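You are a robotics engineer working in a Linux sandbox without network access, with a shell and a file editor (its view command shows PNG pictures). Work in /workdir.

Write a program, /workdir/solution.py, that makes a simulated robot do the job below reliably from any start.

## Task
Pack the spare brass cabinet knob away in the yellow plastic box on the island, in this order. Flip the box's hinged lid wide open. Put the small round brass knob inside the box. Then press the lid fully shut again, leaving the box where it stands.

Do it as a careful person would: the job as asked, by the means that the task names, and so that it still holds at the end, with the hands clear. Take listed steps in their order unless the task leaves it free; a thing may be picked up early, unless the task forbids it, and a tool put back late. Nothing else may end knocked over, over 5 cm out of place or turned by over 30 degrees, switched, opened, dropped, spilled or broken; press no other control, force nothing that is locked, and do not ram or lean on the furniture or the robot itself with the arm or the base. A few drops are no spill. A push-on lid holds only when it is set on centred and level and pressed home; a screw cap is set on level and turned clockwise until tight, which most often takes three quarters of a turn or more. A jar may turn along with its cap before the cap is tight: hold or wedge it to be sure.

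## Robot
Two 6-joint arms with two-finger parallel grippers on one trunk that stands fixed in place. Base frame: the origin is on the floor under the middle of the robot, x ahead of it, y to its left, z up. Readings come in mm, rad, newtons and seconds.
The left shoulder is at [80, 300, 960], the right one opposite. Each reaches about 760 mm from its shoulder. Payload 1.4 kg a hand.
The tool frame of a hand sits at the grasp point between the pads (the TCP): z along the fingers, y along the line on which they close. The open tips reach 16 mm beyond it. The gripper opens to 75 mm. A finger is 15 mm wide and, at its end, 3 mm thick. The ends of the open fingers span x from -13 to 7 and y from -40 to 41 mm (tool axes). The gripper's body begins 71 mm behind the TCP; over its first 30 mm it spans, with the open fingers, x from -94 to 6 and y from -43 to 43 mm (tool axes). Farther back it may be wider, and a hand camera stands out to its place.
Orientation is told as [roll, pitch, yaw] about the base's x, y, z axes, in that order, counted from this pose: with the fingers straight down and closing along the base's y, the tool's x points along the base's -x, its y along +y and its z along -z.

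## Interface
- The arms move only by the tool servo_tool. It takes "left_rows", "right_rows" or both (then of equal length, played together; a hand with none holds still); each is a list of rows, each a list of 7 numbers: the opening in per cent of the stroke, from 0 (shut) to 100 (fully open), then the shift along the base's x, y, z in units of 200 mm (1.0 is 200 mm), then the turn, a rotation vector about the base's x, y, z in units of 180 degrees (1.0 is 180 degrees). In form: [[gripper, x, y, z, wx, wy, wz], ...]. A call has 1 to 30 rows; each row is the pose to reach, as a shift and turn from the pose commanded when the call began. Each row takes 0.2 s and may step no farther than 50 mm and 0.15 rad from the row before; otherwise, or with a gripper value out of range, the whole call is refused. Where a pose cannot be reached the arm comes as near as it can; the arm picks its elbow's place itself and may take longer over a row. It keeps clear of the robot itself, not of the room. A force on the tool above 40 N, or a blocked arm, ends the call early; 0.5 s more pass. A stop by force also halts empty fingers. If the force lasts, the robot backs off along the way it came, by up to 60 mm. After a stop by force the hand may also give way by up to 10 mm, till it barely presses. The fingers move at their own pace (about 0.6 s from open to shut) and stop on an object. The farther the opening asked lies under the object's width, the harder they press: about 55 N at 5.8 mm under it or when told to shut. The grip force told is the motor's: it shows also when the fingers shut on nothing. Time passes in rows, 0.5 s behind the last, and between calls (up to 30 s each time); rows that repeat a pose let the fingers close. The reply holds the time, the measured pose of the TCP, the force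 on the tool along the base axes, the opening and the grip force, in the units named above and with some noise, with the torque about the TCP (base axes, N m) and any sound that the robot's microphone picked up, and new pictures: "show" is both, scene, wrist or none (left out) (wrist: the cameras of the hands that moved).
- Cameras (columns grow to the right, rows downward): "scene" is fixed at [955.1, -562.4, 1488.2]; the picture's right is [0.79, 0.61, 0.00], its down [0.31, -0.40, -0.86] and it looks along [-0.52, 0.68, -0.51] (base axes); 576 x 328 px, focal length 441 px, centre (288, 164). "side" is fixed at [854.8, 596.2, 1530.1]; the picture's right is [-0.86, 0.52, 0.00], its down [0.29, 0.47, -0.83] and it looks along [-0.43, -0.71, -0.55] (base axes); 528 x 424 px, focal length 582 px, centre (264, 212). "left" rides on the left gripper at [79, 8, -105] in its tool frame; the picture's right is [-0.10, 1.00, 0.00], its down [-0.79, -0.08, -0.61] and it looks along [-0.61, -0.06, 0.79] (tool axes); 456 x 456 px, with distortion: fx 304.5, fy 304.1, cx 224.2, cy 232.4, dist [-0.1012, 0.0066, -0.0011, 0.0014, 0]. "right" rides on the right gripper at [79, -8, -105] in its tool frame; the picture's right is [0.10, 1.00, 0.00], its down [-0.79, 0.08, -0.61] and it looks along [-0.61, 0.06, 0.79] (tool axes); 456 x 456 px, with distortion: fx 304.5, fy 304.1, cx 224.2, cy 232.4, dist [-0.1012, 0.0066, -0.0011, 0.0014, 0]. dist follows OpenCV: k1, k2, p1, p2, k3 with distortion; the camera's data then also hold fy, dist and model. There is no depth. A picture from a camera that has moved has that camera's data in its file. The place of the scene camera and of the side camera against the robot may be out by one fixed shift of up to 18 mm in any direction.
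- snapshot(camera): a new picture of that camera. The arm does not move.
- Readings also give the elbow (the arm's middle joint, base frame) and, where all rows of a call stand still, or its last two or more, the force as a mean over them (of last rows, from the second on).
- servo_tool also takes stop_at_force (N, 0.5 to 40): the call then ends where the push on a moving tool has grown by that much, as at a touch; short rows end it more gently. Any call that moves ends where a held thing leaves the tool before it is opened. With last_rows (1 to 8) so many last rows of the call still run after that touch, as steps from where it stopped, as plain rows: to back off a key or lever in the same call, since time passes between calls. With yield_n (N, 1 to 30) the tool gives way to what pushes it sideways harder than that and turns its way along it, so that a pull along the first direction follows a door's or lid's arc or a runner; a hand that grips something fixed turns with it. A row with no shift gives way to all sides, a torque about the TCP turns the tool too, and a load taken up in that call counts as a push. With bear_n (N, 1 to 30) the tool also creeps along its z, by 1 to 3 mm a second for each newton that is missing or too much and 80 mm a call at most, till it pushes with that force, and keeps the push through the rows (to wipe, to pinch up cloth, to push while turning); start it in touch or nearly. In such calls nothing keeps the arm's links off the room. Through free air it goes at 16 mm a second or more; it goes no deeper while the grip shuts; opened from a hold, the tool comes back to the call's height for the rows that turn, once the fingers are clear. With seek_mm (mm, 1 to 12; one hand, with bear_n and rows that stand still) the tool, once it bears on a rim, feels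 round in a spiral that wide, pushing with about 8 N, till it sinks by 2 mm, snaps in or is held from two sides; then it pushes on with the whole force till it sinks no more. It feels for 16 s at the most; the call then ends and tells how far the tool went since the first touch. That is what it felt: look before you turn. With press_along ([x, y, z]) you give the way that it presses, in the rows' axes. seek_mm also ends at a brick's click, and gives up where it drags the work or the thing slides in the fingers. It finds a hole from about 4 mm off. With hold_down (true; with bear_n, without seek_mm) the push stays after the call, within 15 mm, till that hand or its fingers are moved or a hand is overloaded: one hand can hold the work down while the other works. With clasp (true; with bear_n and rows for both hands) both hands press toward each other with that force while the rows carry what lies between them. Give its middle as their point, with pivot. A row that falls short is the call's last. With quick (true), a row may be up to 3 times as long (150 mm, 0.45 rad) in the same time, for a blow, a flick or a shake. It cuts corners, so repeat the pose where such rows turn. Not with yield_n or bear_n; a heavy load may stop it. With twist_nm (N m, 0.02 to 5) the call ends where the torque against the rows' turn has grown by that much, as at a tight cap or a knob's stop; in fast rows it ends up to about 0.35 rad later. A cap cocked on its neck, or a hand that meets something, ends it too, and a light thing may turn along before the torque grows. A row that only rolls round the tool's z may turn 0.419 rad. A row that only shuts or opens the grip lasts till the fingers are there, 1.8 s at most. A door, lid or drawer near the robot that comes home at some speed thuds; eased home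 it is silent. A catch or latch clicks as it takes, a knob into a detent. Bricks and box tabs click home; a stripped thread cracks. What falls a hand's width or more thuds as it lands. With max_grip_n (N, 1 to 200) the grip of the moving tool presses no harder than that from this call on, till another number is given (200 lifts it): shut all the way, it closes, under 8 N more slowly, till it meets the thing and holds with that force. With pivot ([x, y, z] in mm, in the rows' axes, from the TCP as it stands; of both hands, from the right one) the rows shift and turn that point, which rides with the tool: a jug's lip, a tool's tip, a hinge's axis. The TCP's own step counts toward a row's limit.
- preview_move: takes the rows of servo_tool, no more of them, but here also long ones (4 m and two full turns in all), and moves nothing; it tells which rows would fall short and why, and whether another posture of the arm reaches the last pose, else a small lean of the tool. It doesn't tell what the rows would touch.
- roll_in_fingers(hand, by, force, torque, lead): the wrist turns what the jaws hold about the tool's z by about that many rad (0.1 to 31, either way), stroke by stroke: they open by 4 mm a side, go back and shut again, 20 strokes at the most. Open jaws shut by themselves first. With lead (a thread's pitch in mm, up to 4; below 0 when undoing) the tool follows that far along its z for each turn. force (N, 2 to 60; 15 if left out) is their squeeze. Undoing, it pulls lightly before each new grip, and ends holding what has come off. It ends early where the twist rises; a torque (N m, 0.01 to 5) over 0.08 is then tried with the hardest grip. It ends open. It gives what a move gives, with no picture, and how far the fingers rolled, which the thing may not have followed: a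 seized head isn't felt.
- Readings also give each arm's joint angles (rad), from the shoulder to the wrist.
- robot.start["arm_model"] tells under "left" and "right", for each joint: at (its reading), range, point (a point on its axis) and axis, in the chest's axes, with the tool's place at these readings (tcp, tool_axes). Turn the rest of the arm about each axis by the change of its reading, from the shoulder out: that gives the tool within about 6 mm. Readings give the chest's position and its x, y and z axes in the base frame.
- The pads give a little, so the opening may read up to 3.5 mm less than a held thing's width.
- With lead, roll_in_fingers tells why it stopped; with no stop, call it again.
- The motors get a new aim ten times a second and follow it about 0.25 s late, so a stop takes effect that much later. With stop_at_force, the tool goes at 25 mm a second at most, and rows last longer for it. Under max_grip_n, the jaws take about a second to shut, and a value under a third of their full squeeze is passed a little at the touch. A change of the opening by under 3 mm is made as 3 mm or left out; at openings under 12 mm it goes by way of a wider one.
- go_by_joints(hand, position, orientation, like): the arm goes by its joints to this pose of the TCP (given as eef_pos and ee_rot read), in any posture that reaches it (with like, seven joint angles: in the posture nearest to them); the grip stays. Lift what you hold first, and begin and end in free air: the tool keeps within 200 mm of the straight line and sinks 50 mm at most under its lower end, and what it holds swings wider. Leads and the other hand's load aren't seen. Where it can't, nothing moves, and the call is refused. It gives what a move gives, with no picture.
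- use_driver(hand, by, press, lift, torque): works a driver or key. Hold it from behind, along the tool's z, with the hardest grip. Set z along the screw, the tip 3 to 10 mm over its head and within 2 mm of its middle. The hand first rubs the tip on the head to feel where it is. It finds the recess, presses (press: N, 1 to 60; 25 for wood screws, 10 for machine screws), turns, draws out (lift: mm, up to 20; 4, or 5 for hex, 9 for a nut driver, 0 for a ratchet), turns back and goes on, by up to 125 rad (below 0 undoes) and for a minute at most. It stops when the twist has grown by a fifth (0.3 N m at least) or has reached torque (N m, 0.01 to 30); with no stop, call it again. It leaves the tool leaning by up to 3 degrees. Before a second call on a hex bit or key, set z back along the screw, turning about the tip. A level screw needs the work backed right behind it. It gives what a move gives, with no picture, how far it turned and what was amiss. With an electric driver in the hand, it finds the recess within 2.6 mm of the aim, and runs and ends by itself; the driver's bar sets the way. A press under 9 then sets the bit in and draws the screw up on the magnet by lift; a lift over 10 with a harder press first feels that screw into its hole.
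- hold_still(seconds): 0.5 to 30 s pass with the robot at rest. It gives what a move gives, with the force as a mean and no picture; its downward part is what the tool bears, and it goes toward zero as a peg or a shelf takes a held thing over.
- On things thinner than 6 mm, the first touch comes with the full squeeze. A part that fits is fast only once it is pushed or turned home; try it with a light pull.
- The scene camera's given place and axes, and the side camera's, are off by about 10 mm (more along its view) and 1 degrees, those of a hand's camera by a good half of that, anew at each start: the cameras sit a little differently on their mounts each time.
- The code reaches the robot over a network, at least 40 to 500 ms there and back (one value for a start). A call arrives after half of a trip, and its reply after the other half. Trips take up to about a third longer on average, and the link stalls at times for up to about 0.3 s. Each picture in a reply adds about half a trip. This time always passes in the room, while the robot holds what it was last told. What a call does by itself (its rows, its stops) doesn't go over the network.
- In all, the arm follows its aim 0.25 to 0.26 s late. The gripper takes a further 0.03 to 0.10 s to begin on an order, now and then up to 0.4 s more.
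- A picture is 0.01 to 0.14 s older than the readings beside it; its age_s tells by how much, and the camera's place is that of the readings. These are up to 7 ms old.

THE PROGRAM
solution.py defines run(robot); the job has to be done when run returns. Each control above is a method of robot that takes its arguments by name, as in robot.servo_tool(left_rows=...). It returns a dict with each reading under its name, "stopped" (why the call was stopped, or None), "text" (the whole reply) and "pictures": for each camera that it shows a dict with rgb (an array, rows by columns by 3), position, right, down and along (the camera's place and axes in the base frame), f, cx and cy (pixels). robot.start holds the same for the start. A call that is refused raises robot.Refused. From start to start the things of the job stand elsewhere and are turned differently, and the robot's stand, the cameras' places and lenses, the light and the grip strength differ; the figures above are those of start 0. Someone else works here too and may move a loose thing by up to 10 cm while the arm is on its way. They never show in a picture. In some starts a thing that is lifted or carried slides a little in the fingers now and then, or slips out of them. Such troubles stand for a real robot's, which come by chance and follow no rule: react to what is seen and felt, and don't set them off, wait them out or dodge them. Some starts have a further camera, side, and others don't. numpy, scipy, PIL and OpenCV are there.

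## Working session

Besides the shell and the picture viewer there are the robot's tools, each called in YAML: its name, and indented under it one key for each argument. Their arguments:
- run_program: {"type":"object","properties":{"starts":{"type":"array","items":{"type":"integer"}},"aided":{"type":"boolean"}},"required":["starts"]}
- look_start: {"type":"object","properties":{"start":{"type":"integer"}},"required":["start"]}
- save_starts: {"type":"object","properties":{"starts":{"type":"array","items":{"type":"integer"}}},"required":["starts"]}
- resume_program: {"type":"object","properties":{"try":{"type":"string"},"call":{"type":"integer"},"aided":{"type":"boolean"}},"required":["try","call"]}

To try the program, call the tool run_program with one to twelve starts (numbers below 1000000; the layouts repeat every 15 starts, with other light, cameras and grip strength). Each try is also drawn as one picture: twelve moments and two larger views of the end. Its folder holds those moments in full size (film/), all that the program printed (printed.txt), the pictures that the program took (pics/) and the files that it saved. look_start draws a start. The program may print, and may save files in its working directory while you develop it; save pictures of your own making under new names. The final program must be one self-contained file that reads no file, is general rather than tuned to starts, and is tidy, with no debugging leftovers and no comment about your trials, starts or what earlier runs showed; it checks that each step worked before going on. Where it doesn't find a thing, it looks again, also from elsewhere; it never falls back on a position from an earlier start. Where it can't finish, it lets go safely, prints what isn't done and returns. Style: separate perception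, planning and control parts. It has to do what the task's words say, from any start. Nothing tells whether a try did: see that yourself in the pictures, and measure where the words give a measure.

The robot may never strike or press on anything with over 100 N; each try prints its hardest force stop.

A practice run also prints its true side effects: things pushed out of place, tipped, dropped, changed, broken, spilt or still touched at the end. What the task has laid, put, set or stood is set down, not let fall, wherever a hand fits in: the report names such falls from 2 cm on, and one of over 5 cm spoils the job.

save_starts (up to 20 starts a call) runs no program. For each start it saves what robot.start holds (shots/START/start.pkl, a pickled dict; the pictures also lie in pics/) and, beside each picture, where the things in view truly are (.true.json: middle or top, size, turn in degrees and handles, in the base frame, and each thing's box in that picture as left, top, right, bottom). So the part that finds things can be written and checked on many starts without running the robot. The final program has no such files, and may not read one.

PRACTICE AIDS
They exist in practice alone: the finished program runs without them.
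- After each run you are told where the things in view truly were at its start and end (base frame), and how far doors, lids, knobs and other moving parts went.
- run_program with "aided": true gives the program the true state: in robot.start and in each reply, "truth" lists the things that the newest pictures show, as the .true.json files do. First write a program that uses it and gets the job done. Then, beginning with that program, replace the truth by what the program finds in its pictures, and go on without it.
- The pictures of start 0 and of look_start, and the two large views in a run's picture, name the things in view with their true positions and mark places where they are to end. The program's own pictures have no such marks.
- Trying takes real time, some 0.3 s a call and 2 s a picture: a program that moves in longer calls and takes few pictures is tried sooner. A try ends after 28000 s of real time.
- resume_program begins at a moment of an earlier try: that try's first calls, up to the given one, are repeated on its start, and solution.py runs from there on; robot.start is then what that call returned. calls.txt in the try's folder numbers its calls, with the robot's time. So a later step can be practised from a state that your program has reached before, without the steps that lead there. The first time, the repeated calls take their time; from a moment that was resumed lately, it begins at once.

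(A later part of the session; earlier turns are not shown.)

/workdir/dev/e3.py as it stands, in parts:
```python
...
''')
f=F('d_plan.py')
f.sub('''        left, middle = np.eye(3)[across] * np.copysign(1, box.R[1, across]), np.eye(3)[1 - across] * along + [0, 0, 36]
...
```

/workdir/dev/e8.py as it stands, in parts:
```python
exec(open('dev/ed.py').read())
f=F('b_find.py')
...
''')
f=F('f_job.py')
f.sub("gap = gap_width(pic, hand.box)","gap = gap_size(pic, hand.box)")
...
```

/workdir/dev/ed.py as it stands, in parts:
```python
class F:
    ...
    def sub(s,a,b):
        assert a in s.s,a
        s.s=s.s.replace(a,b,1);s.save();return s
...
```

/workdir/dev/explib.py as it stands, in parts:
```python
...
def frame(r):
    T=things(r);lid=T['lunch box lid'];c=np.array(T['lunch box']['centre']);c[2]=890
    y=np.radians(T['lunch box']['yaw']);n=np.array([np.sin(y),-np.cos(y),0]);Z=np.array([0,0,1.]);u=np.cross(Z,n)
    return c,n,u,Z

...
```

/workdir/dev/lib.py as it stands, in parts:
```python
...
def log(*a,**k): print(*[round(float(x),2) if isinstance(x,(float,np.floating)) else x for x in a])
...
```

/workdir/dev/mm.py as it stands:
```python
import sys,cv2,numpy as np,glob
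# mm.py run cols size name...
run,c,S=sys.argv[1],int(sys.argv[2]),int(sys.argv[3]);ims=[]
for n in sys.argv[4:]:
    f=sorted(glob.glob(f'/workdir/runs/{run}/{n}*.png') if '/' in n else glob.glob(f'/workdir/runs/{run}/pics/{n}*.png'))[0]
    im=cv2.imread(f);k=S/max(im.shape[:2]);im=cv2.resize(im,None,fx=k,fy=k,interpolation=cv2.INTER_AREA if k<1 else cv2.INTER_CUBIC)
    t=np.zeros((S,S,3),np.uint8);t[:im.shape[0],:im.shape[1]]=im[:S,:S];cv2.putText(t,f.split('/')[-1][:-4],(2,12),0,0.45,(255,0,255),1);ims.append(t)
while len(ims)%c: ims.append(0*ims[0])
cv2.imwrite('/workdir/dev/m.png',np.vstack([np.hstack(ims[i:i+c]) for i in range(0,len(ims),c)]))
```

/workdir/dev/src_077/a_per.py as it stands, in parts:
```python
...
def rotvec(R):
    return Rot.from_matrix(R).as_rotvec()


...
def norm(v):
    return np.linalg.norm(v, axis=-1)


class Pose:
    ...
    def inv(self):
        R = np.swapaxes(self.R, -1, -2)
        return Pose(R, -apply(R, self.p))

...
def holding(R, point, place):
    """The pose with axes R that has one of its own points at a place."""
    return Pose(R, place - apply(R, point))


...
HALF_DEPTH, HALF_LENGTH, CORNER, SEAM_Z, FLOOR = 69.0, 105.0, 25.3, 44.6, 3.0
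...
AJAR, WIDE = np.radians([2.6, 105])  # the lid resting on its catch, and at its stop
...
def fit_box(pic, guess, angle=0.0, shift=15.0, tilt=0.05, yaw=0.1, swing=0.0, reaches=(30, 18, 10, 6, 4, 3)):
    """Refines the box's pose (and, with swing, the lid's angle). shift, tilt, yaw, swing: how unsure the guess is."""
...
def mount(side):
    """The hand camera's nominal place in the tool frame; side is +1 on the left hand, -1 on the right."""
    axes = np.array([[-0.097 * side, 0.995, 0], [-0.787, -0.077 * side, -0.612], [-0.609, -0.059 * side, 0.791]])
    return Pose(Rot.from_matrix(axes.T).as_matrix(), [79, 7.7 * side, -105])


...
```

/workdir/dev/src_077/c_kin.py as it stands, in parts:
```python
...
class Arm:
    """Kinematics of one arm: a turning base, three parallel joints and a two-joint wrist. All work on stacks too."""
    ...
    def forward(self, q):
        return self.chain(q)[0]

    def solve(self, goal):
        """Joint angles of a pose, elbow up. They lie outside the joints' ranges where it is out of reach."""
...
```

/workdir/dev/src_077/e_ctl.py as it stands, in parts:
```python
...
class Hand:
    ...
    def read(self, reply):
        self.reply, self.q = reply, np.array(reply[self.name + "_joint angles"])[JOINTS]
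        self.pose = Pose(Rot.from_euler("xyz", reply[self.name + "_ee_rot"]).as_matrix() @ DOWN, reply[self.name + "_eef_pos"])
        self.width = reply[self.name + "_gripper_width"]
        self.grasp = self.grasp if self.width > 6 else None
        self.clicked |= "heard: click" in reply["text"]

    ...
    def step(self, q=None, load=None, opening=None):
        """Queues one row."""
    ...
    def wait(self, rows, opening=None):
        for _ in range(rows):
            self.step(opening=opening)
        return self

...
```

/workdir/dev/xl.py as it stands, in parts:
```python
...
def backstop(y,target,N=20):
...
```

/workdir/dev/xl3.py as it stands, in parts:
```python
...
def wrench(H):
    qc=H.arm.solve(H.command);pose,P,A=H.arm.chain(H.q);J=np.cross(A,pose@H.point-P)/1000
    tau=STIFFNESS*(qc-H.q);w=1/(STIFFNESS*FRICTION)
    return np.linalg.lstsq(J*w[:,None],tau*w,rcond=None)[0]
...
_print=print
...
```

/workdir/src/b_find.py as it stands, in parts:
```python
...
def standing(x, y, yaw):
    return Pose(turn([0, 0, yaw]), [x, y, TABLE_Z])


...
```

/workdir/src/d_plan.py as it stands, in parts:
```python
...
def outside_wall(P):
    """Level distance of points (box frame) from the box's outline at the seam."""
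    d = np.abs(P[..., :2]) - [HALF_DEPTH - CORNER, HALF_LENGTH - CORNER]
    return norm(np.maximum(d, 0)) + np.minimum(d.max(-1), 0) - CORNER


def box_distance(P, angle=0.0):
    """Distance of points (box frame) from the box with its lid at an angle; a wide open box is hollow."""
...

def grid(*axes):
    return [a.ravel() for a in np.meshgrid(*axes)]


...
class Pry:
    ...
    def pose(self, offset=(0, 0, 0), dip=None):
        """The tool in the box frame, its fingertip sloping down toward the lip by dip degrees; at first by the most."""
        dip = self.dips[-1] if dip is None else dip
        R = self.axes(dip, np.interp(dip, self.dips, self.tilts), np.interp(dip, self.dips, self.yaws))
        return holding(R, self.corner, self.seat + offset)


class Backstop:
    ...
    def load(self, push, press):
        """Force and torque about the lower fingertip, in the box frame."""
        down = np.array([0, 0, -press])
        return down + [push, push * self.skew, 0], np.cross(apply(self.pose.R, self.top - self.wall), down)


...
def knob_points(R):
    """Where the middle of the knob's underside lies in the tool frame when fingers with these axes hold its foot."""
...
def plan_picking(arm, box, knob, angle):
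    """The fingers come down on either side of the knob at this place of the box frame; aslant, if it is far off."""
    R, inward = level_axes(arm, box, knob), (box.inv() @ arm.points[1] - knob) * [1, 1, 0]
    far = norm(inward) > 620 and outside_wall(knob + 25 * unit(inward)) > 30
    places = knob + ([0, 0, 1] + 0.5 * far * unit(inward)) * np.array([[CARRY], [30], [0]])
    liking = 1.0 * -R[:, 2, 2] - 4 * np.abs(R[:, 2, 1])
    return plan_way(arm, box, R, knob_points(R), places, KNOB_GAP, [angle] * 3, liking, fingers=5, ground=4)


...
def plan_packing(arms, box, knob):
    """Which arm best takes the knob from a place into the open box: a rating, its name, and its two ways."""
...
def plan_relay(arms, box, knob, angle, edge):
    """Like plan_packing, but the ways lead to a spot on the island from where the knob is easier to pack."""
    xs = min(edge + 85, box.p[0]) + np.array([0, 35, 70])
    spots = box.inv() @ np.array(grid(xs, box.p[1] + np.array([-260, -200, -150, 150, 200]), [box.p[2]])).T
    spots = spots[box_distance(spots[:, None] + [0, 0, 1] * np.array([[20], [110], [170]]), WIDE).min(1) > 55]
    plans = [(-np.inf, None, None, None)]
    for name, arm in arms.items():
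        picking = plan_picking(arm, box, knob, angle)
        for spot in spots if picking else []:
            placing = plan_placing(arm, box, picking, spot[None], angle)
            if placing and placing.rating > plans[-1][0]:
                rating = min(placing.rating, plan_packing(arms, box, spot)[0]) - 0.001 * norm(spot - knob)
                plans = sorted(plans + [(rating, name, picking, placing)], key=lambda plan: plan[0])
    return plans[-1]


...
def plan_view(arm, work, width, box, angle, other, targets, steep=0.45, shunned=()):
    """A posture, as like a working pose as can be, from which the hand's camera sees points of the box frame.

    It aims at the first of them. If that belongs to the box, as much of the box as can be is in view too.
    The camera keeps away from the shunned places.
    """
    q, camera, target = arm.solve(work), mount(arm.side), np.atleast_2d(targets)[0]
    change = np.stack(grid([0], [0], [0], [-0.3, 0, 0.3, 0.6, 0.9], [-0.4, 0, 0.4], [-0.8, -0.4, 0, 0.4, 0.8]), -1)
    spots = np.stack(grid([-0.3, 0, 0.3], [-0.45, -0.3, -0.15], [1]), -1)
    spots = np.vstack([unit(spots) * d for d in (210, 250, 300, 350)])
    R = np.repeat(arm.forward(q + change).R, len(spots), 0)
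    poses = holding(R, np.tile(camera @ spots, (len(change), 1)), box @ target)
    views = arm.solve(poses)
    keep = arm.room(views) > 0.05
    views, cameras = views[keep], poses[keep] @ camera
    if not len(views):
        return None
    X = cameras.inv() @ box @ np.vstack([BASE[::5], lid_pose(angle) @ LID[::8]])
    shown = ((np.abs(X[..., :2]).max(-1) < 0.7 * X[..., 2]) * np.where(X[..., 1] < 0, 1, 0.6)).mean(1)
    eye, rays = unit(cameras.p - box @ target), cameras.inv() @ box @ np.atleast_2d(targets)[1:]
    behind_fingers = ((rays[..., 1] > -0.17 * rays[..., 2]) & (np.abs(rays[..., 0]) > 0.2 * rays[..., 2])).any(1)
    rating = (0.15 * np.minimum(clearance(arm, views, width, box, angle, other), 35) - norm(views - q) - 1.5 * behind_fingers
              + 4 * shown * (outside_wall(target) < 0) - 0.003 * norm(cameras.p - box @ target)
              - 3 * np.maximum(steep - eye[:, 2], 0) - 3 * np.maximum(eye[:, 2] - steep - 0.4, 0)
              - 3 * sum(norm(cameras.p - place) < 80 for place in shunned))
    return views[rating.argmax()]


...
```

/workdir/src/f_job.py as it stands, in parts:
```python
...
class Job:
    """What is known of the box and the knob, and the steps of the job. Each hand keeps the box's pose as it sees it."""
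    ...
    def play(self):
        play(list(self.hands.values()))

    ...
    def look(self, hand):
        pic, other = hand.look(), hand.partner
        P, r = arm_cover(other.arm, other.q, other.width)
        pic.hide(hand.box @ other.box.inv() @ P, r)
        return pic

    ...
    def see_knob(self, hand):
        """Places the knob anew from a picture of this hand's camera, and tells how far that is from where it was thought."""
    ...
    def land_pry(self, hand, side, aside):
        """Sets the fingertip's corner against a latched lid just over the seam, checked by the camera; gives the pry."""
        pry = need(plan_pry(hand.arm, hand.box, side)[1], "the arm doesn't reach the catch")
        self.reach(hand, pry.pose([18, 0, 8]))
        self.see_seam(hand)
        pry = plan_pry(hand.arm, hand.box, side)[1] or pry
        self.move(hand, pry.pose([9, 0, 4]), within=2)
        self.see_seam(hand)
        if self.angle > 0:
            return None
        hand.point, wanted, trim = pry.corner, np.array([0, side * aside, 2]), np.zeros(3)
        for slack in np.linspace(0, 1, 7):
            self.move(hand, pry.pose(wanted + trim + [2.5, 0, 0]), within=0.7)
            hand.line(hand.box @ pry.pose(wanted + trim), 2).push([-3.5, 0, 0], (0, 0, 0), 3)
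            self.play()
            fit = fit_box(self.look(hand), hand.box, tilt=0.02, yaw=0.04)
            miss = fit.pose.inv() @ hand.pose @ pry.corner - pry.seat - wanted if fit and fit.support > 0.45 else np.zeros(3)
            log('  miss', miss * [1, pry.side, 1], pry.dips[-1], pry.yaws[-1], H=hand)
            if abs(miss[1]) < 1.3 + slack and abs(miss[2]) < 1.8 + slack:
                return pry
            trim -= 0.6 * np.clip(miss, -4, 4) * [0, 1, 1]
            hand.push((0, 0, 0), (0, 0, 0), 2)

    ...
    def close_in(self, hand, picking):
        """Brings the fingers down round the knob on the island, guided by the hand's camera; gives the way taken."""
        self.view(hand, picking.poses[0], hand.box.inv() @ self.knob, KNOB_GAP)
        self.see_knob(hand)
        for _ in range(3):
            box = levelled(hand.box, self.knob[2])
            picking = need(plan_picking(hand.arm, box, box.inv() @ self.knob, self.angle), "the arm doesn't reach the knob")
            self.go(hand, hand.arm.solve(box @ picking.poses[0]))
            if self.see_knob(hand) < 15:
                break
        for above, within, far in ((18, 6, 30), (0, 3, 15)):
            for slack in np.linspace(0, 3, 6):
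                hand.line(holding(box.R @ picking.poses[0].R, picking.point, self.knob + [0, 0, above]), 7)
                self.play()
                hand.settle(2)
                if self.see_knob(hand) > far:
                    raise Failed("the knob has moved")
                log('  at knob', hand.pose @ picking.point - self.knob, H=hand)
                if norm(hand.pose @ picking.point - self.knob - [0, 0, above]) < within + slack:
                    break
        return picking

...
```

```bash
cd /workdir; cat dev/xl3.py | head -70; grep -n "snapshot" runs/079_start94/calls.txt | awk '$2>325 && $2<420' | tr '\n' ';'; ls runs/079_start94/pics/*.png | sed 's/.*\///' | tail -62 | tr '\n' ' '
```

```text
np.set_printoptions(suppress=True,precision=1,linewidth=200)
def things(r):
    t=r.get('truth') or []
    if isinstance(t,dict): t=t['things']
    return {x['name']:x for x in t}
def tbox(r):
    b=things(r)['lunch box'];return Pose(turn([0,0,np.radians(b['yaw']-90)]),b['centre'][:2]+[890.])
B0=[];K0=[];VERBOSE=0
def tr(r):
    T=things(r);o=''
    if 'lunch box' in T:
        b=T['lunch box'];v=np.array(b['centre']+[b['yaw']],float)
        if not B0: B0.append(v)
        d=v-B0[0];o+=f" |box {d[0]:.0f},{d[1]:.0f},{d[2]:.0f} {(d[3]+180)%360-180:.0f}d"+(f" t{b['tilt']}" if b['tilt'] else '')
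    if 'brass cabinet knob' in T:
        k=T['brass cabinet knob'];v=np.array(k['centre']+[k['tilt']],float)
        if not K0 or norm(v-K0[-1])>1.5: K0.append(v);o+=' knob %d,%d,%d t%d'%tuple(v)
    if 'lunch box lid' in T: o+=f" lid {T['lunch box lid']['now']}"
    return o
def extra(r): return [ln[:90] for ln in r['text'].split('\n') if ln and not ln.startswith(('stop','left_','right_','chest','t:','left joints','right joints'))]
def wrench(H):
    qc=H.arm.solve(H.command);pose,P,A=H.arm.chain(H.q);J=np.cross(A,pose@H.point-P)/1000
    tau=STIFFNESS*(qc-H.q);w=1/(STIFFNESS*FRICTION)
    return np.linalg.lstsq(J*w[:,None],tau*w,rcond=None)[0]
def lead(h): return round(norm(h.command.p-h.pose.p))
def lid_now(H): return things(H.reply)['lunch box lid']['now']
def log(*a,H=None):
    print(*[round(float(x),2) if isinstance(x,(float,np.floating)) else x for x in a],*([tr(H.reply),*extra(H.reply)] if H else []))
def log_fit(h,F):
    if F is None: print('  NO FIT',h.name);return
    d=h.box.inv()@F.pose
    if F.support<0.62 or VERBOSE: print('  fit',h.name[0],'%.2f'%F.support,F.count,d.p,np.degrees(rotvec(d.R)),'%.1f'%np.degrees(F.angle))
def preview(*hands):
    rows={h.name+'_rows':[[float(np.clip(o/0.75,0,100)),*((p.p-h.command.p)/200).tolist(),*(rotvec(p.R@h.command.R.T)/np.pi).tolist()] for p,o in h.rows[:30]] for h in hands}
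    t=hands[0].robot.preview_move(**rows)['text']
    if not t.startswith('every row'): print('  PV',t[:250].replace('\n',' '))
def log_box(tag,b,h,*a):
    try:
        t=tbox(h.reply);e=t.inv()@b;log(tag,(b.p-t.p)[:2],np.degrees(rotvec(e.R)[2]),*a)
    except KeyError: log(tag,b.p,*a)
_print=print
def print(*a):
    """dev: the long log goes to a file, the short one to the reply"""
    t=' '.join(map(str,a));open('log.txt','a').write(t+'\n')
    if QUIET and (t.startswith(('T ','  ','box','plan_','pinned','edges','place','pack ','lid','== get','== find','== ready','unlatch ','front','==','edges')) and not t.startswith('  failed')): return
    _print(t[:150])
QUIET=1
def log_short(r,n,moving):
    for l in r['text'].split('\n'):
        if 'out of reach' in l: print('SHORT',r['t'],n,[h.name for h in moving],l[:5],l[52:])
_log_short=log_short
def log_short(r,n,moving):
    _log_short(r,n,moving)
    with open('trace.txt','a') as f:
        for h in moving:
            c=h.rows[min(n,len(h.rows))-1][0];end=len(h.rows)<=n
            qc=h.arm.solve(c)
            f.write(f"{r['t']:.1f} {h.name[0]} n{n} cmd-pose {c.p-h.pose.p} "+(f"goal-pose {h.arm.forward(h.goal).p-h.pose.p} " if end else '')+f"qc-q {np.round((qc-h.q)*1000).astype(int)} F {np.array(r[h.name+'_wrist_force'])} q {np.round(h.q,2).tolist()} {tr(r)}\n")
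168:168 326.0 s snapshot;170:170 327.4 s snapshot;172:172 329.1 s snapshot;177:177 333.8 s snapshot;185:185 348.2 s snapshot;187:187 353.0 s snapshot;189:189 357.9 s snapshot;191:191 360.8 s snapshot;193:193 371.0 s snapshot;195:195 379.6 s snapshot;198:198 388.6 s snapshot;200:200 393.2 s snapshot;202:202 398.1 s snapshot;203:203 398.7 s snapshot;205:205 404.1 s snapshot;208:208 416.2 s snapshot;199_right.png 201_right.png 203_right.png 209_right.png 217_scene.png 219_right.png 221_scene.png 223_right.png 225_right.png 228_right.png 231_scene.png 233_right.png 235_scene.png 236_side.png 238_right.png 241_left.png 245_right.png 247_right.png 249_right.png 252_left.png 254_left.png 257_left.png 260_scene.png 262_right.png 264_scene.png 266_right.png 268_right.png 270_right.png 272_right.png 274_right.png 278_scene.png 280_right.png 282_scene.png 284_right.png 286_right.png 288_right.png 290_right.png 292_right.png 296_scene.png 298_right.png 300_scene.png 302_right.png 304_right.png 306_right.png 308_right.png 310_right.png 314_scene.png 316_right.png 318_scene.png 320_right.png 322_right.png 324_right.png 326_right.png 328_right.png 332_scene.png 334_right.png 336_scene.png 338_right.png 340_right.png 342_right.png 344_right.png 349_right.png 
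```

```bash
cd /workdir; python3 dev/mm.py 079_start94 4 400 264_scene 266_right 268_right 270_right 272_right 274_right 223_right 228_right
```

```text
(no output)
```

View /workdir/dev/m.png

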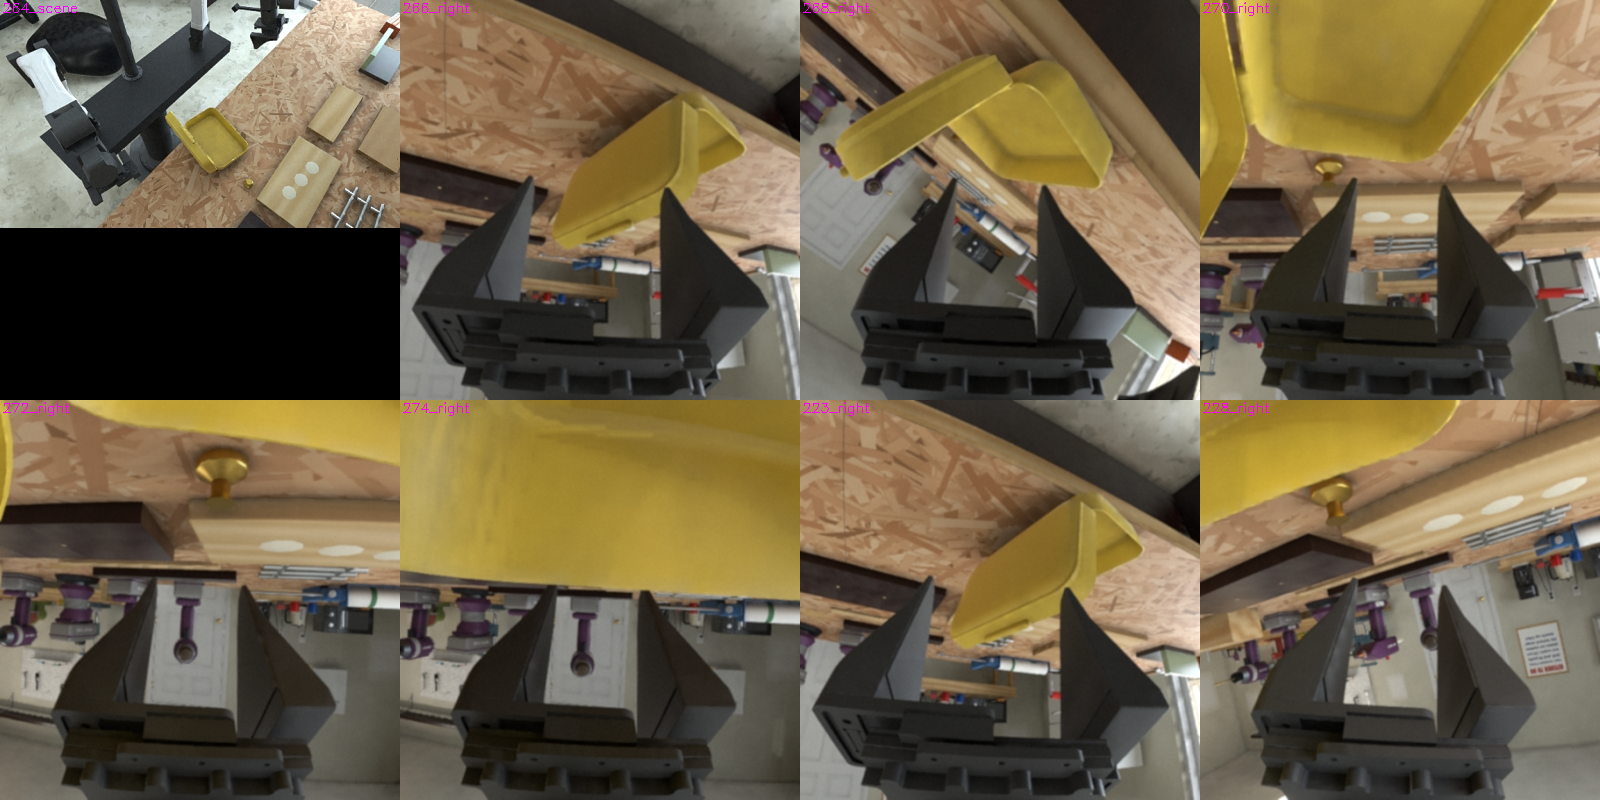

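```bash
cd /workdir; cat > /tmp/e4.py <<'E'
exec(open('dev/ed.py').read())
f=F('d_plan.py')
f.sub('''def grid(*axes):''','''def hidden_by_box(eyes, place, angle):
    """Whether the box stands between cameras and a knob beside it; all places are in the box frame."""
    P = np.linspace(eyes, place + [0, 0, 8], 12)
    return ((box_distance(P, angle) < 1) | ((outside_wall(P) < 1) & (P[..., 2] < SEAM_Z))).any(0) & (outside_wall(place) > 0)


def grid(*axes):''')
f.sub('''    liking = 1.0 * -R[:, 2, 2] - 4 * np.abs(R[:, 2, 1])
''','''    hidden = sum(hidden_by_box(holding(R, knob_points(R), place) @ mount(arm.side).p, knob, angle) for place in places)
    liking = -R[:, 2, 2] - 4 * np.abs(R[:, 2, 1]) - 0.6 * hidden
''')
f.sub("rating = min(placing.rating, plan_packing(arms, box, spot)[0])","rating = min(picking.rating - 1, placing.rating, plan_packing(arms, box, spot)[0])")
f.sub('''              - 3 * sum(norm(cameras.p - place) < 80 for place in shunned))''','''              - 3 * sum(norm(cameras.p - place) < 80 for place in shunned)
              - 3 * hidden_by_box(box.inv() @ cameras.p, target, angle))''')
f=F('f_job.py')
f.sub('''                if self.see_knob(hand) > far:
''','''                hidden = hidden_by_box(hand.box.inv() @ hand.pose @ hand.camera.p, hand.box.inv() @ self.knob, self.angle)
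                if not hidden and self.see_knob(hand) > far:
''')
f.sub("np.array([0, side * aside, 2]), np.zeros(3)","np.array([0, side * aside, 0.6]), np.array([0, 0, 1.4])")
f.sub("if abs(miss[1]) < 1.3 + slack and abs(miss[2]) < 1.8 + slack:","if abs(miss[1]) < 1.4 + slack and -0.6 - slack < miss[2] < 3 + slack:")
E
python3 /tmp/e4.py; cat > dev/s67.py <<'E'
exec(open('/workdir/dev/lib.py').read())
d,b0,T=load(4)
arms={n:Arm(d,n) for n in ('left','right')}
b=standing(438,-34,np.radians(167-90))
for y in range(-220,101,30):
    row=[]
    for x in range(560,681,20):
        k=b.inv()@np.array([x,y,890.])
        if outside_wall(k)<18: row.append('     x     ');continue
        s=''
        for arm in arms.values():
            w=plan_picking(arm,b,k,WIDE)
            s+='  -- ' if w is None else '%4.1f%s'%(w.rating,' hHH'[sum(hidden_by_box(p@mount(arm.side).p,k,WIDE) for p in w.poses)])
        row.append(s+'|')
    print('%4d'%y,*row)
E
python3 dev/s67.py
cat > dev/x5.py <<'E'
QUIET=0
def twist_pry(self, front, back, pry, backstop):
    push=20
    first = front.box.inv() @ front.arm.forward(front.goal) @ pry.corner - pry.seat
    def show(tag):
        self.play()
        fit=fit_box(self.look(front),front.box,tilt=0.02,yaw=0.04)
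        c=fit.pose.inv()@front.pose@pry.corner-pry.seat
        log(tag,'corner',c,'%.2f'%fit.support,'read',front.box.inv()@front.pose@pry.corner-pry.seat,'Ff',front.box.R.T@wrench(front),'Fb',back.box.R.T@wrench(back),'back',back.box.inv()@back.pose@back.point-backstop.pose@back.point,'rot',np.degrees(rotvec((front.box.inv()@front.pose).R@(front.box.inv()@front.arm.forward(front.goal)).R.T)),H=front)
    show('landed')
    front.push(push * np.array([-1, -backstop.skew, -0.19]), (0, 0, 0), 6)
    back.push(*backstop.load(push - 2, 10), 6)
    show('loaded')
    for k,dip in enumerate(np.linspace(pry.dips[-1], pry.dips[0], 13)[1:]):
        front.step(front.arm.solve(front.box @ pry.pose(first - [0, 0, np.interp(dip, [-10, 10], [1, 0])], dip)))
        if k%2: show('dip %d'%dip)
    front.wait(1).push([-3, 0, 0], (0, 0, 0), 6)
    back.push(*backstop.load(1.5, 8), 6)
    show('end')
    raise KeyboardInterrupt
Job.twist_pry=twist_pry
_run=run
def run(robot):
    try: _run(robot)
    except KeyboardInterrupt: pass
def print(*a):
    t=' '.join(map(str,a))
    if t.startswith(('landed','loaded','dip','end ','  miss','unlatch')): _print(t)
E
sh dev/mk.sh x5
```

```text
-220   --  3.0 |   --  3.0 |   --  3.0 |   --  3.0 |   --  2.9 |   --  2.8 |   --  2.7 |
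-190   --  2.4 |   --  2.9 |   --  3.0 |   --  2.9 |   --  2.9 |   --  2.8 |   --  2.6 |
-160   --  1.4 |   --  2.6 |   --  2.9 |   --  2.8 |   --  2.8 |   --  2.7 |   --  2.5 |
-130   --   -- | -0.6H 2.0 | -0.0H 2.6 |   --  2.6 |   --  2.6 |   --  2.5 |   --  2.5 |
-100   --   -- | -0.0H 0.5H|  0.6H 2.3 |  0.5H 2.4 |   --  2.3 |   --  2.0 |   --  1.7 |
 -70   --   -- |   --  1.2H|  1.5  1.9 |  1.9  2.0 |  0.9  1.4h|   --   -- |   --   -- |
 -40      x        --  0.3H|  2.2  1.4H|  2.4  1.8h|  2.3   -- |  1.5   -- |   --   -- |
 -10      x      -0.5H-0.2H|  1.9  1.5h|  2.7  1.6h|  2.6   -- |  2.3   -- |  1.3   -- |
  20   --   -- |  2.5  0.9H|  2.5  1.2h|  2.5   -- |  2.8   -- |  2.5   -- |  2.2   -- |
  50  2.8  0.9H|  2.9  1.5h|  2.9  1.1H|  2.8   -- |  2.6   -- |  2.7   -- |  2.4   -- |
  80  3.0  1.9h|  3.0  1.6 |  2.9   -- |  2.9   -- |  2.8   -- |  2.8   -- |  2.6   -- |
```

run_program:
  starts: [126,81,120]
  aided: true

```text
start 126: the program ran to its end; ended at 81 s after 56 calls; force stops 0; side effects: lunch box is still touched; lunch box lid is still touched; picture: runs/080_start126/film.png
truly, at the start (base frame, mm): lunch box lid middle [514.0, 68.0, 957.0], turned to -0.0 degrees (shut 0.0, open 105.0); brass cabinet knob middle [486.0, -128.0, 903.0], turned 54.0 degrees; lunch box middle [515.0, 65.0, 911.0], turned -163.0 degrees; shelf edge with loose banding middle [710.0, 300.0, 899.0], turned 90.0 degrees; undrilled drawer front middle [740.0, -370.0, 899.0], turned 88.0 degrees
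truly, at the end (base frame, mm): lunch box lid middle [503.0, 74.0, 957.0], turned to -0.0 degrees (shut 0.0, open 105.0); brass cabinet knob middle [486.0, -128.0, 903.0], turned 54.0 degrees; lunch box middle [504.0, 71.0, 912.0], turned -152.0 degrees; patched filler panel middle [740.0, -20.0, 899.0], turned 92.0 degrees; shelf edge with loose banding middle [710.0, 300.0, 899.0], turned 90.0 degrees; cabinet bar pull middle [880.0, 0.0, 896.0], turned 90.0 degrees; undrilled drawer front middle [740.0, -370.0, 899.0], turned 88.0 degrees; cabinet bar pull middle [925.0, 0.0, 896.0], turned 93.0 degrees
truly, parts that move: lunch box lid turns from 0 (shut) to 105 (open) degrees: -0 at the start, -0 to 0.4 on the way, -0 at the end
unlatch left 1 57.0 13.0 44.0
  miss [-0.   0.7 -0.9] 21.0 13.0  |box 0,0,1 0d lid -0.0
  miss [-0.2  2.  -0.1] 21.0 13.0  |box 0,0,1 0d lid -0.0
  miss [-0.2  1.6 -0.3] 21.0 13.0  |box 1,0,1 -1d lid -0.0
landed corner [-0.1  1.6  0.4] 0.92 read [-0.7  0.3  1.3] Ff [-4.4 -0.4 -0.3] Fb [ 2.1 -0.3 -8.8] back [ 0.5 -0.1 -4.3] rot [ 0.5 -0.2 -0. ]  |box 1,0,1 -1d lid -0.0
loaded corner [-0.5  1.5  0.2] 0.91 read [-4.   0.8  1.8] Ff [-19.4  -0.4  -3.5] Fb [ 16.6   0.7 -11.2] back [ 7.7  2.1 -3.4] rot [ 0.5  0.1 -0.4]  |box 1,-1,1 -1d lid -0.0
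dip 11 corner [-0.1  1.6 -0.1] 0.89 read [-3.9  1.3  1.5] Ff [-19.1  -0.4  -4.6] Fb [ 16.4   0.7 -11.1] back [ 7.7  2.1 -3.6] rot [ 1.   0.4 -0.3]  |box 1,-1,1 -1d lid -0.0
dip 2 corner [ 0.4  1.3 -0.6] 0.88 read [-4.   1.8  0.8] Ff [-19.1  -0.5  -4.6] Fb [ 16.4   0.7 -11.1] back [ 7.7  2.1 -3.6] rot [ 1.   0.6 -0.6]  |box 1,-1,1 -1d lid -0.0
dip -6 corner [-0.1  1.2 -2. ] 0.92 read [-4.5  2.6 -0.4] Ff [-18.3  -0.6  -4.4] Fb [ 16.4   0.7 -11. ] back [ 7.9  2.3 -3.6] rot [ 1.5  0.6 -0.2]  |box 1,-1,1 -1d lid 0.1
dip -15 corner [-0.2  1.3 -3. ] 0.92 read [-4.   4.9 -0.4] Ff [-19.7  -1.5  -5.3] Fb [ 16.4   0.7 -11. ] back [ 8.   2.6 -3.5] rot [ 2.2  0.8 -0.4]  |box 0,0,1 0d lid 0.4
dip -24 corner [ -3.3  16.5 -27. ] 0.94 read [ -7.3  32.2 -25.3] Ff [-12.9  -0.8   2.1] Fb [ 15.    1.7 -10.9] back [10.8  0.5 -3.8] rot [ 7.1 -1.6 -3.7]  |box -8,6,1 8d lid -0.0
dip -34 corner [ -3.2  19.6 -29.9] 0.97 read [ -8.2  40.7 -28.1] Ff [-14.7  -2.4  -0.3] Fb [ 14.8   1.8 -10.8] back [11.7  0.4 -3.6] rot [ 9.5 -1.2 -4.7]  |box -11,7,1 11d lid -0.0
end corner [ -0.9 -10.8 -10.4] 0.93 read [  0.2  11.  -10.2] Ff [-0.9 -0.3  2. ] Fb [ 0.4  0.7 -7.4] back [ 3.8 -2.  -4.8] rot [ 2.3 -0.9 -0.7]  |box -11,6,1 11d lid -0.0

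start 81: the program ran to its end; ended at 61 s after 47 calls; force stops 0; side effects: lunch box is still touched; lunch box lid is still touched; picture: runs/080_start81/film.png
truly, at the start (base frame, mm): lunch box lid middle [514.0, 68.0, 957.0], turned to -0.0 degrees (shut 0.0, open 105.0); brass cabinet knob middle [486.0, -128.0, 903.0], turned 54.0 degrees; lunch box middle [515.0, 65.0, 911.0], turned -163.0 degrees; shelf edge with loose banding middle [710.0, 300.0, 899.0], turned 90.0 degrees; undrilled drawer front middle [740.0, -370.0, 899.0], turned 88.0 degrees
truly, at the end (base frame, mm): lunch box lid middle [511.0, 69.0, 957.0], turned to -0.0 degrees (shut 0.0, open 105.0); brass cabinet knob middle [486.0, -128.0, 903.0], turned 54.0 degrees; lunch box middle [511.0, 67.0, 912.0], turned -160.0 degrees; patched filler panel middle [740.0, -20.0, 899.0], turned 92.0 degrees; shelf edge with loose banding middle [710.0, 300.0, 899.0], turned 90.0 degrees; cabinet bar pull middle [880.0, 0.0, 896.0], turned 90.0 degrees; undrilled drawer front middle [740.0, -370.0, 899.0], turned 88.0 degrees; cabinet bar pull middle [925.0, 0.0, 896.0], turned 93.0 degrees
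truly, parts that move: lunch box lid turns from 0 (shut) to 105 (open) degrees: -0 at the start, -0 to 0.1 on the way, -0 at the end
unlatch left 1 57.0 13.0 44.0
  miss [1.1 1.  0.7] 21.0 13.0  |box 1,0,1 0d lid 0.0
landed corner [1.  1.  1.3] 0.94 read [-1.2  1.7  2.1] Ff [-4.  -0.8  0.6] Fb [  2.   -0.2 -10.4] back [ 1.8 -0.5 -4.3] rot [ 0.1 -0.5 -0.2]  |box 1,0,1 0d lid 0.0
loaded corner [-0.2  1.6  0.8] 0.92 read [-5.6  3.2  1.9] Ff [-18.2  -0.6  -2.4] Fb [ 16.3   0.8 -12.2] back [ 9.1  2.4 -3.5] rot [ 0.  -0.2 -0.7]  |box 1,0,1 -1d lid -0.0
dip 11 corner [0.2 1.9 0.5] 0.91 read [-5.6  3.7  1.7] Ff [-18.3  -0.6  -3.6] Fb [ 16.3   0.8 -12.2] back [ 9.2  2.5 -3.4] rot [ 0.9  0.3 -0.6]  |box 1,0,1 -1d lid -0.0
dip 2 corner [ 0.7  1.7 -0.2] 0.88 read [-5.2  3.9  1. ] Ff [-18.7  -0.5  -3.9] Fb [ 16.3   0.8 -12.2] back [ 9.2  2.5 -3.4] rot [ 0.7  0.6 -0.9]  |box 1,0,1 -1d lid -0.0
dip -6 corner [ 0.2  1.5 -1.9] 0.94 read [-5.2  5.4  0.3] Ff [-18.7  -1.   -4. ] Fb [ 16.4   0.7 -12.2] back [ 9.5  2.8 -3.4] rot [ 1.6  0.6 -0.8]  |box 0,0,1 0d lid 0.1
dip -15 corner [ -1.1  10.4 -13.5] 0.95 read [ -6.   17.4 -11. ] Ff [-15.7  -0.3  -0.8] Fb [ 16.1   0.8 -11.9] back [ 9.9  2.9 -3.5] rot [ 3.1 -0.4 -2.1]  |box -2,1,1 1d lid -0.0
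dip -24 corner [ -1.2  10.9 -14.6] 0.95 read [ -6.7  21.4 -12.2] Ff [-16.7  -0.8  -1.1] Fb [ 16.    0.9 -11.9] back [10.2  2.8 -3.5] rot [ 4.  -0.5 -3.1]  |box -3,2,1 3d lid -0.0
dip -34 corner [ -1.   11.3 -14.3] 0.97 read [ -7.   22.1 -12.1] Ff [-17.4  -1.1  -1.8] Fb [ 16.    0.9 -11.9] back [10.1  2.8 -3.5] rot [ 4.2 -0.4 -3.5]  |box -3,2,1 3d lid -0.0
end corner [ 0.3  3.5 -7.6] 0.95 read [-2.  11.9 -6.5] Ff [-1.2 -0.5  1.9] Fb [ 1.8 -0.2 -9.5] back [ 3.8  0.3 -4.4] rot [ 1.7 -0.6 -1.5]  |box -4,2,1 3d lid -0.0

start 120: the program ran to its end; ended at 110 s after 74 calls; force stops 0; side effects: lunch box is still touched; lunch box lid is still touched; picture: runs/080_start120/film.png
truly, at the start (base frame, mm): lunch box lid middle [599.0, 82.0, 957.0], turned to -0.0 degrees (shut 0.0, open 105.0); brass cabinet knob middle [683.0, -89.0, 903.0], turned 7.0 degrees; lunch box middle [601.0, 80.0, 911.0], turned -143.0 degrees; shelf edge with loose banding middle [810.0, 350.0, 899.0], turned 90.0 degrees; undrilled drawer front middle [840.0, -320.0, 899.0], turned 88.0 degrees
truly, at the end (base frame, mm): lunch box lid middle [600.0, 82.0, 960.0], turned to 2.6 degrees (shut 0.0, open 105.0); brass cabinet knob middle [616.0, -183.0, 903.0], turned 49.0 degrees; lunch box middle [601.0, 81.0, 912.0], turned -143.0 degrees; patched filler panel middle [840.0, 30.0, 899.0], turned 92.0 degrees; cabinet bar pull middle [980.0, 50.0, 896.0], turned 90.0 degrees; undrilled drawer front middle [840.0, -320.0, 899.0], turned 88.0 degrees; shelf edge with loose banding middle [810.0, 350.0, 899.0], turned 90.0 degrees; cabinet bar pull middle [1025.0, 50.0, 896.0], turned 93.0 degrees
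truly, parts that move: lunch box lid turns from 0 (shut) to 105 (open) degrees: -0 at the start, -0 to 2.6 on the way, 2.6 at the end
unlatch left 1 57.0 13.0 44.0
  miss [ 0.4  1.3 -0.8] 21.0 13.0  |box -1,1,1 0d lid -0.0
  miss [ 0.4  1.2 -0.7] 21.0 13.0  |box -1,1,1 0d lid -0.0
landed corner [ 0.4  1.2 -0.1] 0.93 read [-0.3  1.4  0.8] Ff [-4.5 -0.4  0.1] Fb [ 1.9 -0.6 -9.4] back [ 0.5 -0.1 -9.7] rot [ 0.2 -0.5 -0.1]  |box -1,1,1 0d lid -0.0
loaded corner [-0.   1.2 -0.3] 0.94 read [-2.8  2.5  1.1] Ff [-19.7  -0.5  -3.5] Fb [ 16.5  -0.2 -11.1] back [11.7  0.9 -9.7] rot [ 0.1 -0.3 -0.3]  |box -1,1,1 0d lid -0.0
dip 11 corner [ 0.3  1.1 -0.4] 0.89 read [-3.   2.8  2.1] Ff [-19.3  -0.6  -4.4] Fb [ 16.5  -0.2 -11.2] back [11.5  1.  -9.9] rot [ 0.6  0.5 -0.4]  |box -1,1,1 0d lid -0.0
dip 2 corner [ 0.9  0.5 -0.9] 0.89 read [-3.   2.8  1.8] Ff [-19.3  -0.7  -4.4] Fb [ 16.5  -0.2 -11.2] back [11.5  1.  -9.9] rot [ 0.9  0.5 -0.3]  |box -1,1,1 0d lid -0.0
dip -6 corner [-0.1  0.3 -3. ] 0.95 read [-3.4  3.   2. ] Ff [-19.7  -1.2  -5.2] Fb [ 16.5  -0.2 -11.1] back [11.7  1.1 -9.9] rot [ 1.7  1.  -0. ]  |box -1,1,1 0d lid 0.2
dip -15 corner [-0.6 -0.5 -4.5] 0.90 read [-3.   3.3  2.6] Ff [-20.8  -1.8  -5.4] Fb [ 16.5  -0.2 -11.2] back [11.8  1.  -9.9] rot [ 1.8  0.9 -0.5]  |box -1,1,1 0d lid 0.7
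dip -24 corner [-1.1 -2.3 -5.3] 0.92 read [-3.5  3.8  3.3] Ff [-19.6  -1.1  -4. ] Fb [ 16.5  -0.2 -11.5] back [11.5  1.  -9.4] rot [ 0.9  0.8 -0.7]  |box -1,1,1 0d lid 2.4
dip -34 corner [-4.  -5.  -6.2] 0.89 read [-3.6  4.7  3.8] Ff [-20.8  -1.7  -4.5] Fb [ 16.5  -0.2 -11.5] back [11.5  1.  -9.3] rot [ 1.1  1.  -1.4]  |box -1,1,1 0d lid 2.6
end corner [-4.  -5.3 -6.2] 0.88 read [-0.8  2.1  2.9] Ff [-3.5 -1.2 -0.4] Fb [ 1.8 -0.5 -9.7] back [ 0.1 -0.1 -8.6] rot [ 0.3  0.4 -0.6]  |box 0,1,1 0d lid 2.6
```

```bash
cd /workdir; ls; ls src dev; wc -l src/*; cat dev/mk.sh; cat dev/final.py
```

```text
dev
pics
runs
shots
solution.py
src
start0
dev:
angles.pkl
cm.py
col.py
cov1.npy
cov1.txt
cov2.npy
cov2.txt
crop.py
ctl.py
d_plan_v2.py
e1.py
e10.py
e11.py
e12.py
e13.py
e14.py
e15.py
e16.py
e17.py
e18.py
e19.py
e2.py
e20.py
e21.py
e22.py
e23.py
e24.py
e25.py
e26.py
e27.py
e28.py
e29.py
e3.py
e30.py
e31.py
e32.py
e33.py
e34.py
e4.py
e40.py
e44.py
e5.py
e6.py
e7.py
e8.py
e9.py
ed.py
edges.pkl
explib.py
f_job_v2.py
final.py
fit2.py
fitshape.py
full.py
gaps.pkl
gaps_old.pkl
geo.py
inbox.pkl
k1.py
kin.py
knobs.pkl
lib.py
lidshare.pkl
m.png
m1.png
m2.png
m3.png
mk.sh
mm.py
mont.py
newknob.py
old_plan.py
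p1.py
p10.py
p11.py
p12.py
p13.py
p14.py
p15.py
p2.py
p3.py
p4.py
p5.py
p6.py
p7.py
p8.py
p9.py
per.py
pinch_job.py
pinch_plan.py
prof.pkl
reach.py
s1.py
s10.py
s11.py
s12.py
s13.py
s14.py
s15.py
s16.py
s17.py
s18.py
s19.py
s2.py
s20.py
s21.py
s22.py
s23.py
s24.py
s25.py
s26.py
s27.py
s28.py
s29.py
s3.py
s30.py
s31.py
s32.py
s33.py
s34.py
s35.py
s36.py
s37.py
s38.py
s39.py
s4.py
s40.py
s41.py
s42.py
s43.py
s44.py
s45.py
s46.py
s47.py
s48.py
s49.py
s5.py
s50.py
s51.py
s51b.py
s52.py
s53.py
s54.py
s55.py
s6.py
s60.py
s61.py
s62.py
s63.py
s64.py
s65.py
s66.py
s67.py
s7.py
s8.py
s9.py
src_048
src_058
src_066
src_071
src_073
src_075
src_077
stiff.py
strips.pkl
t1.py
t10.py
t2.py
t3.py
t4.py
t5.py
t6.py
t7.py
t8.py
t9.py
td.py
tl.py
tr.py
tv.py
tw.py
views.pkl
vis0.py
vt.py
walls.pkl
x1.py
x2.py
x3.py
x4.py
x5.py
xl.py
xl2.py
xl3.py
z.py

src:
a_per.py
b_find.py
c_kin.py
d_plan.py
e_ctl.py
f_job.py
   365 src/a_per.py
   261 src/b_find.py
    92 src/c_kin.py
   461 src/d_plan.py
   146 src/e_ctl.py
   666 src/f_job.py
  1991 total
cat src/[a-z]_*.py dev/xl3.py dev/$1.py > solution.py
import glob,re
s=''.join(open(f).read() for f in sorted(glob.glob('/workdir/src/[a-z]_*.py')))
s=''.join(l for l in s.splitlines(True) if not re.match(r'\s*(VERBOSE and )?log\w*\(',l))
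assert 'VERBOSE' not in s and 'truth' not in s
open('/workdir/solution.py','w').write(s)
```

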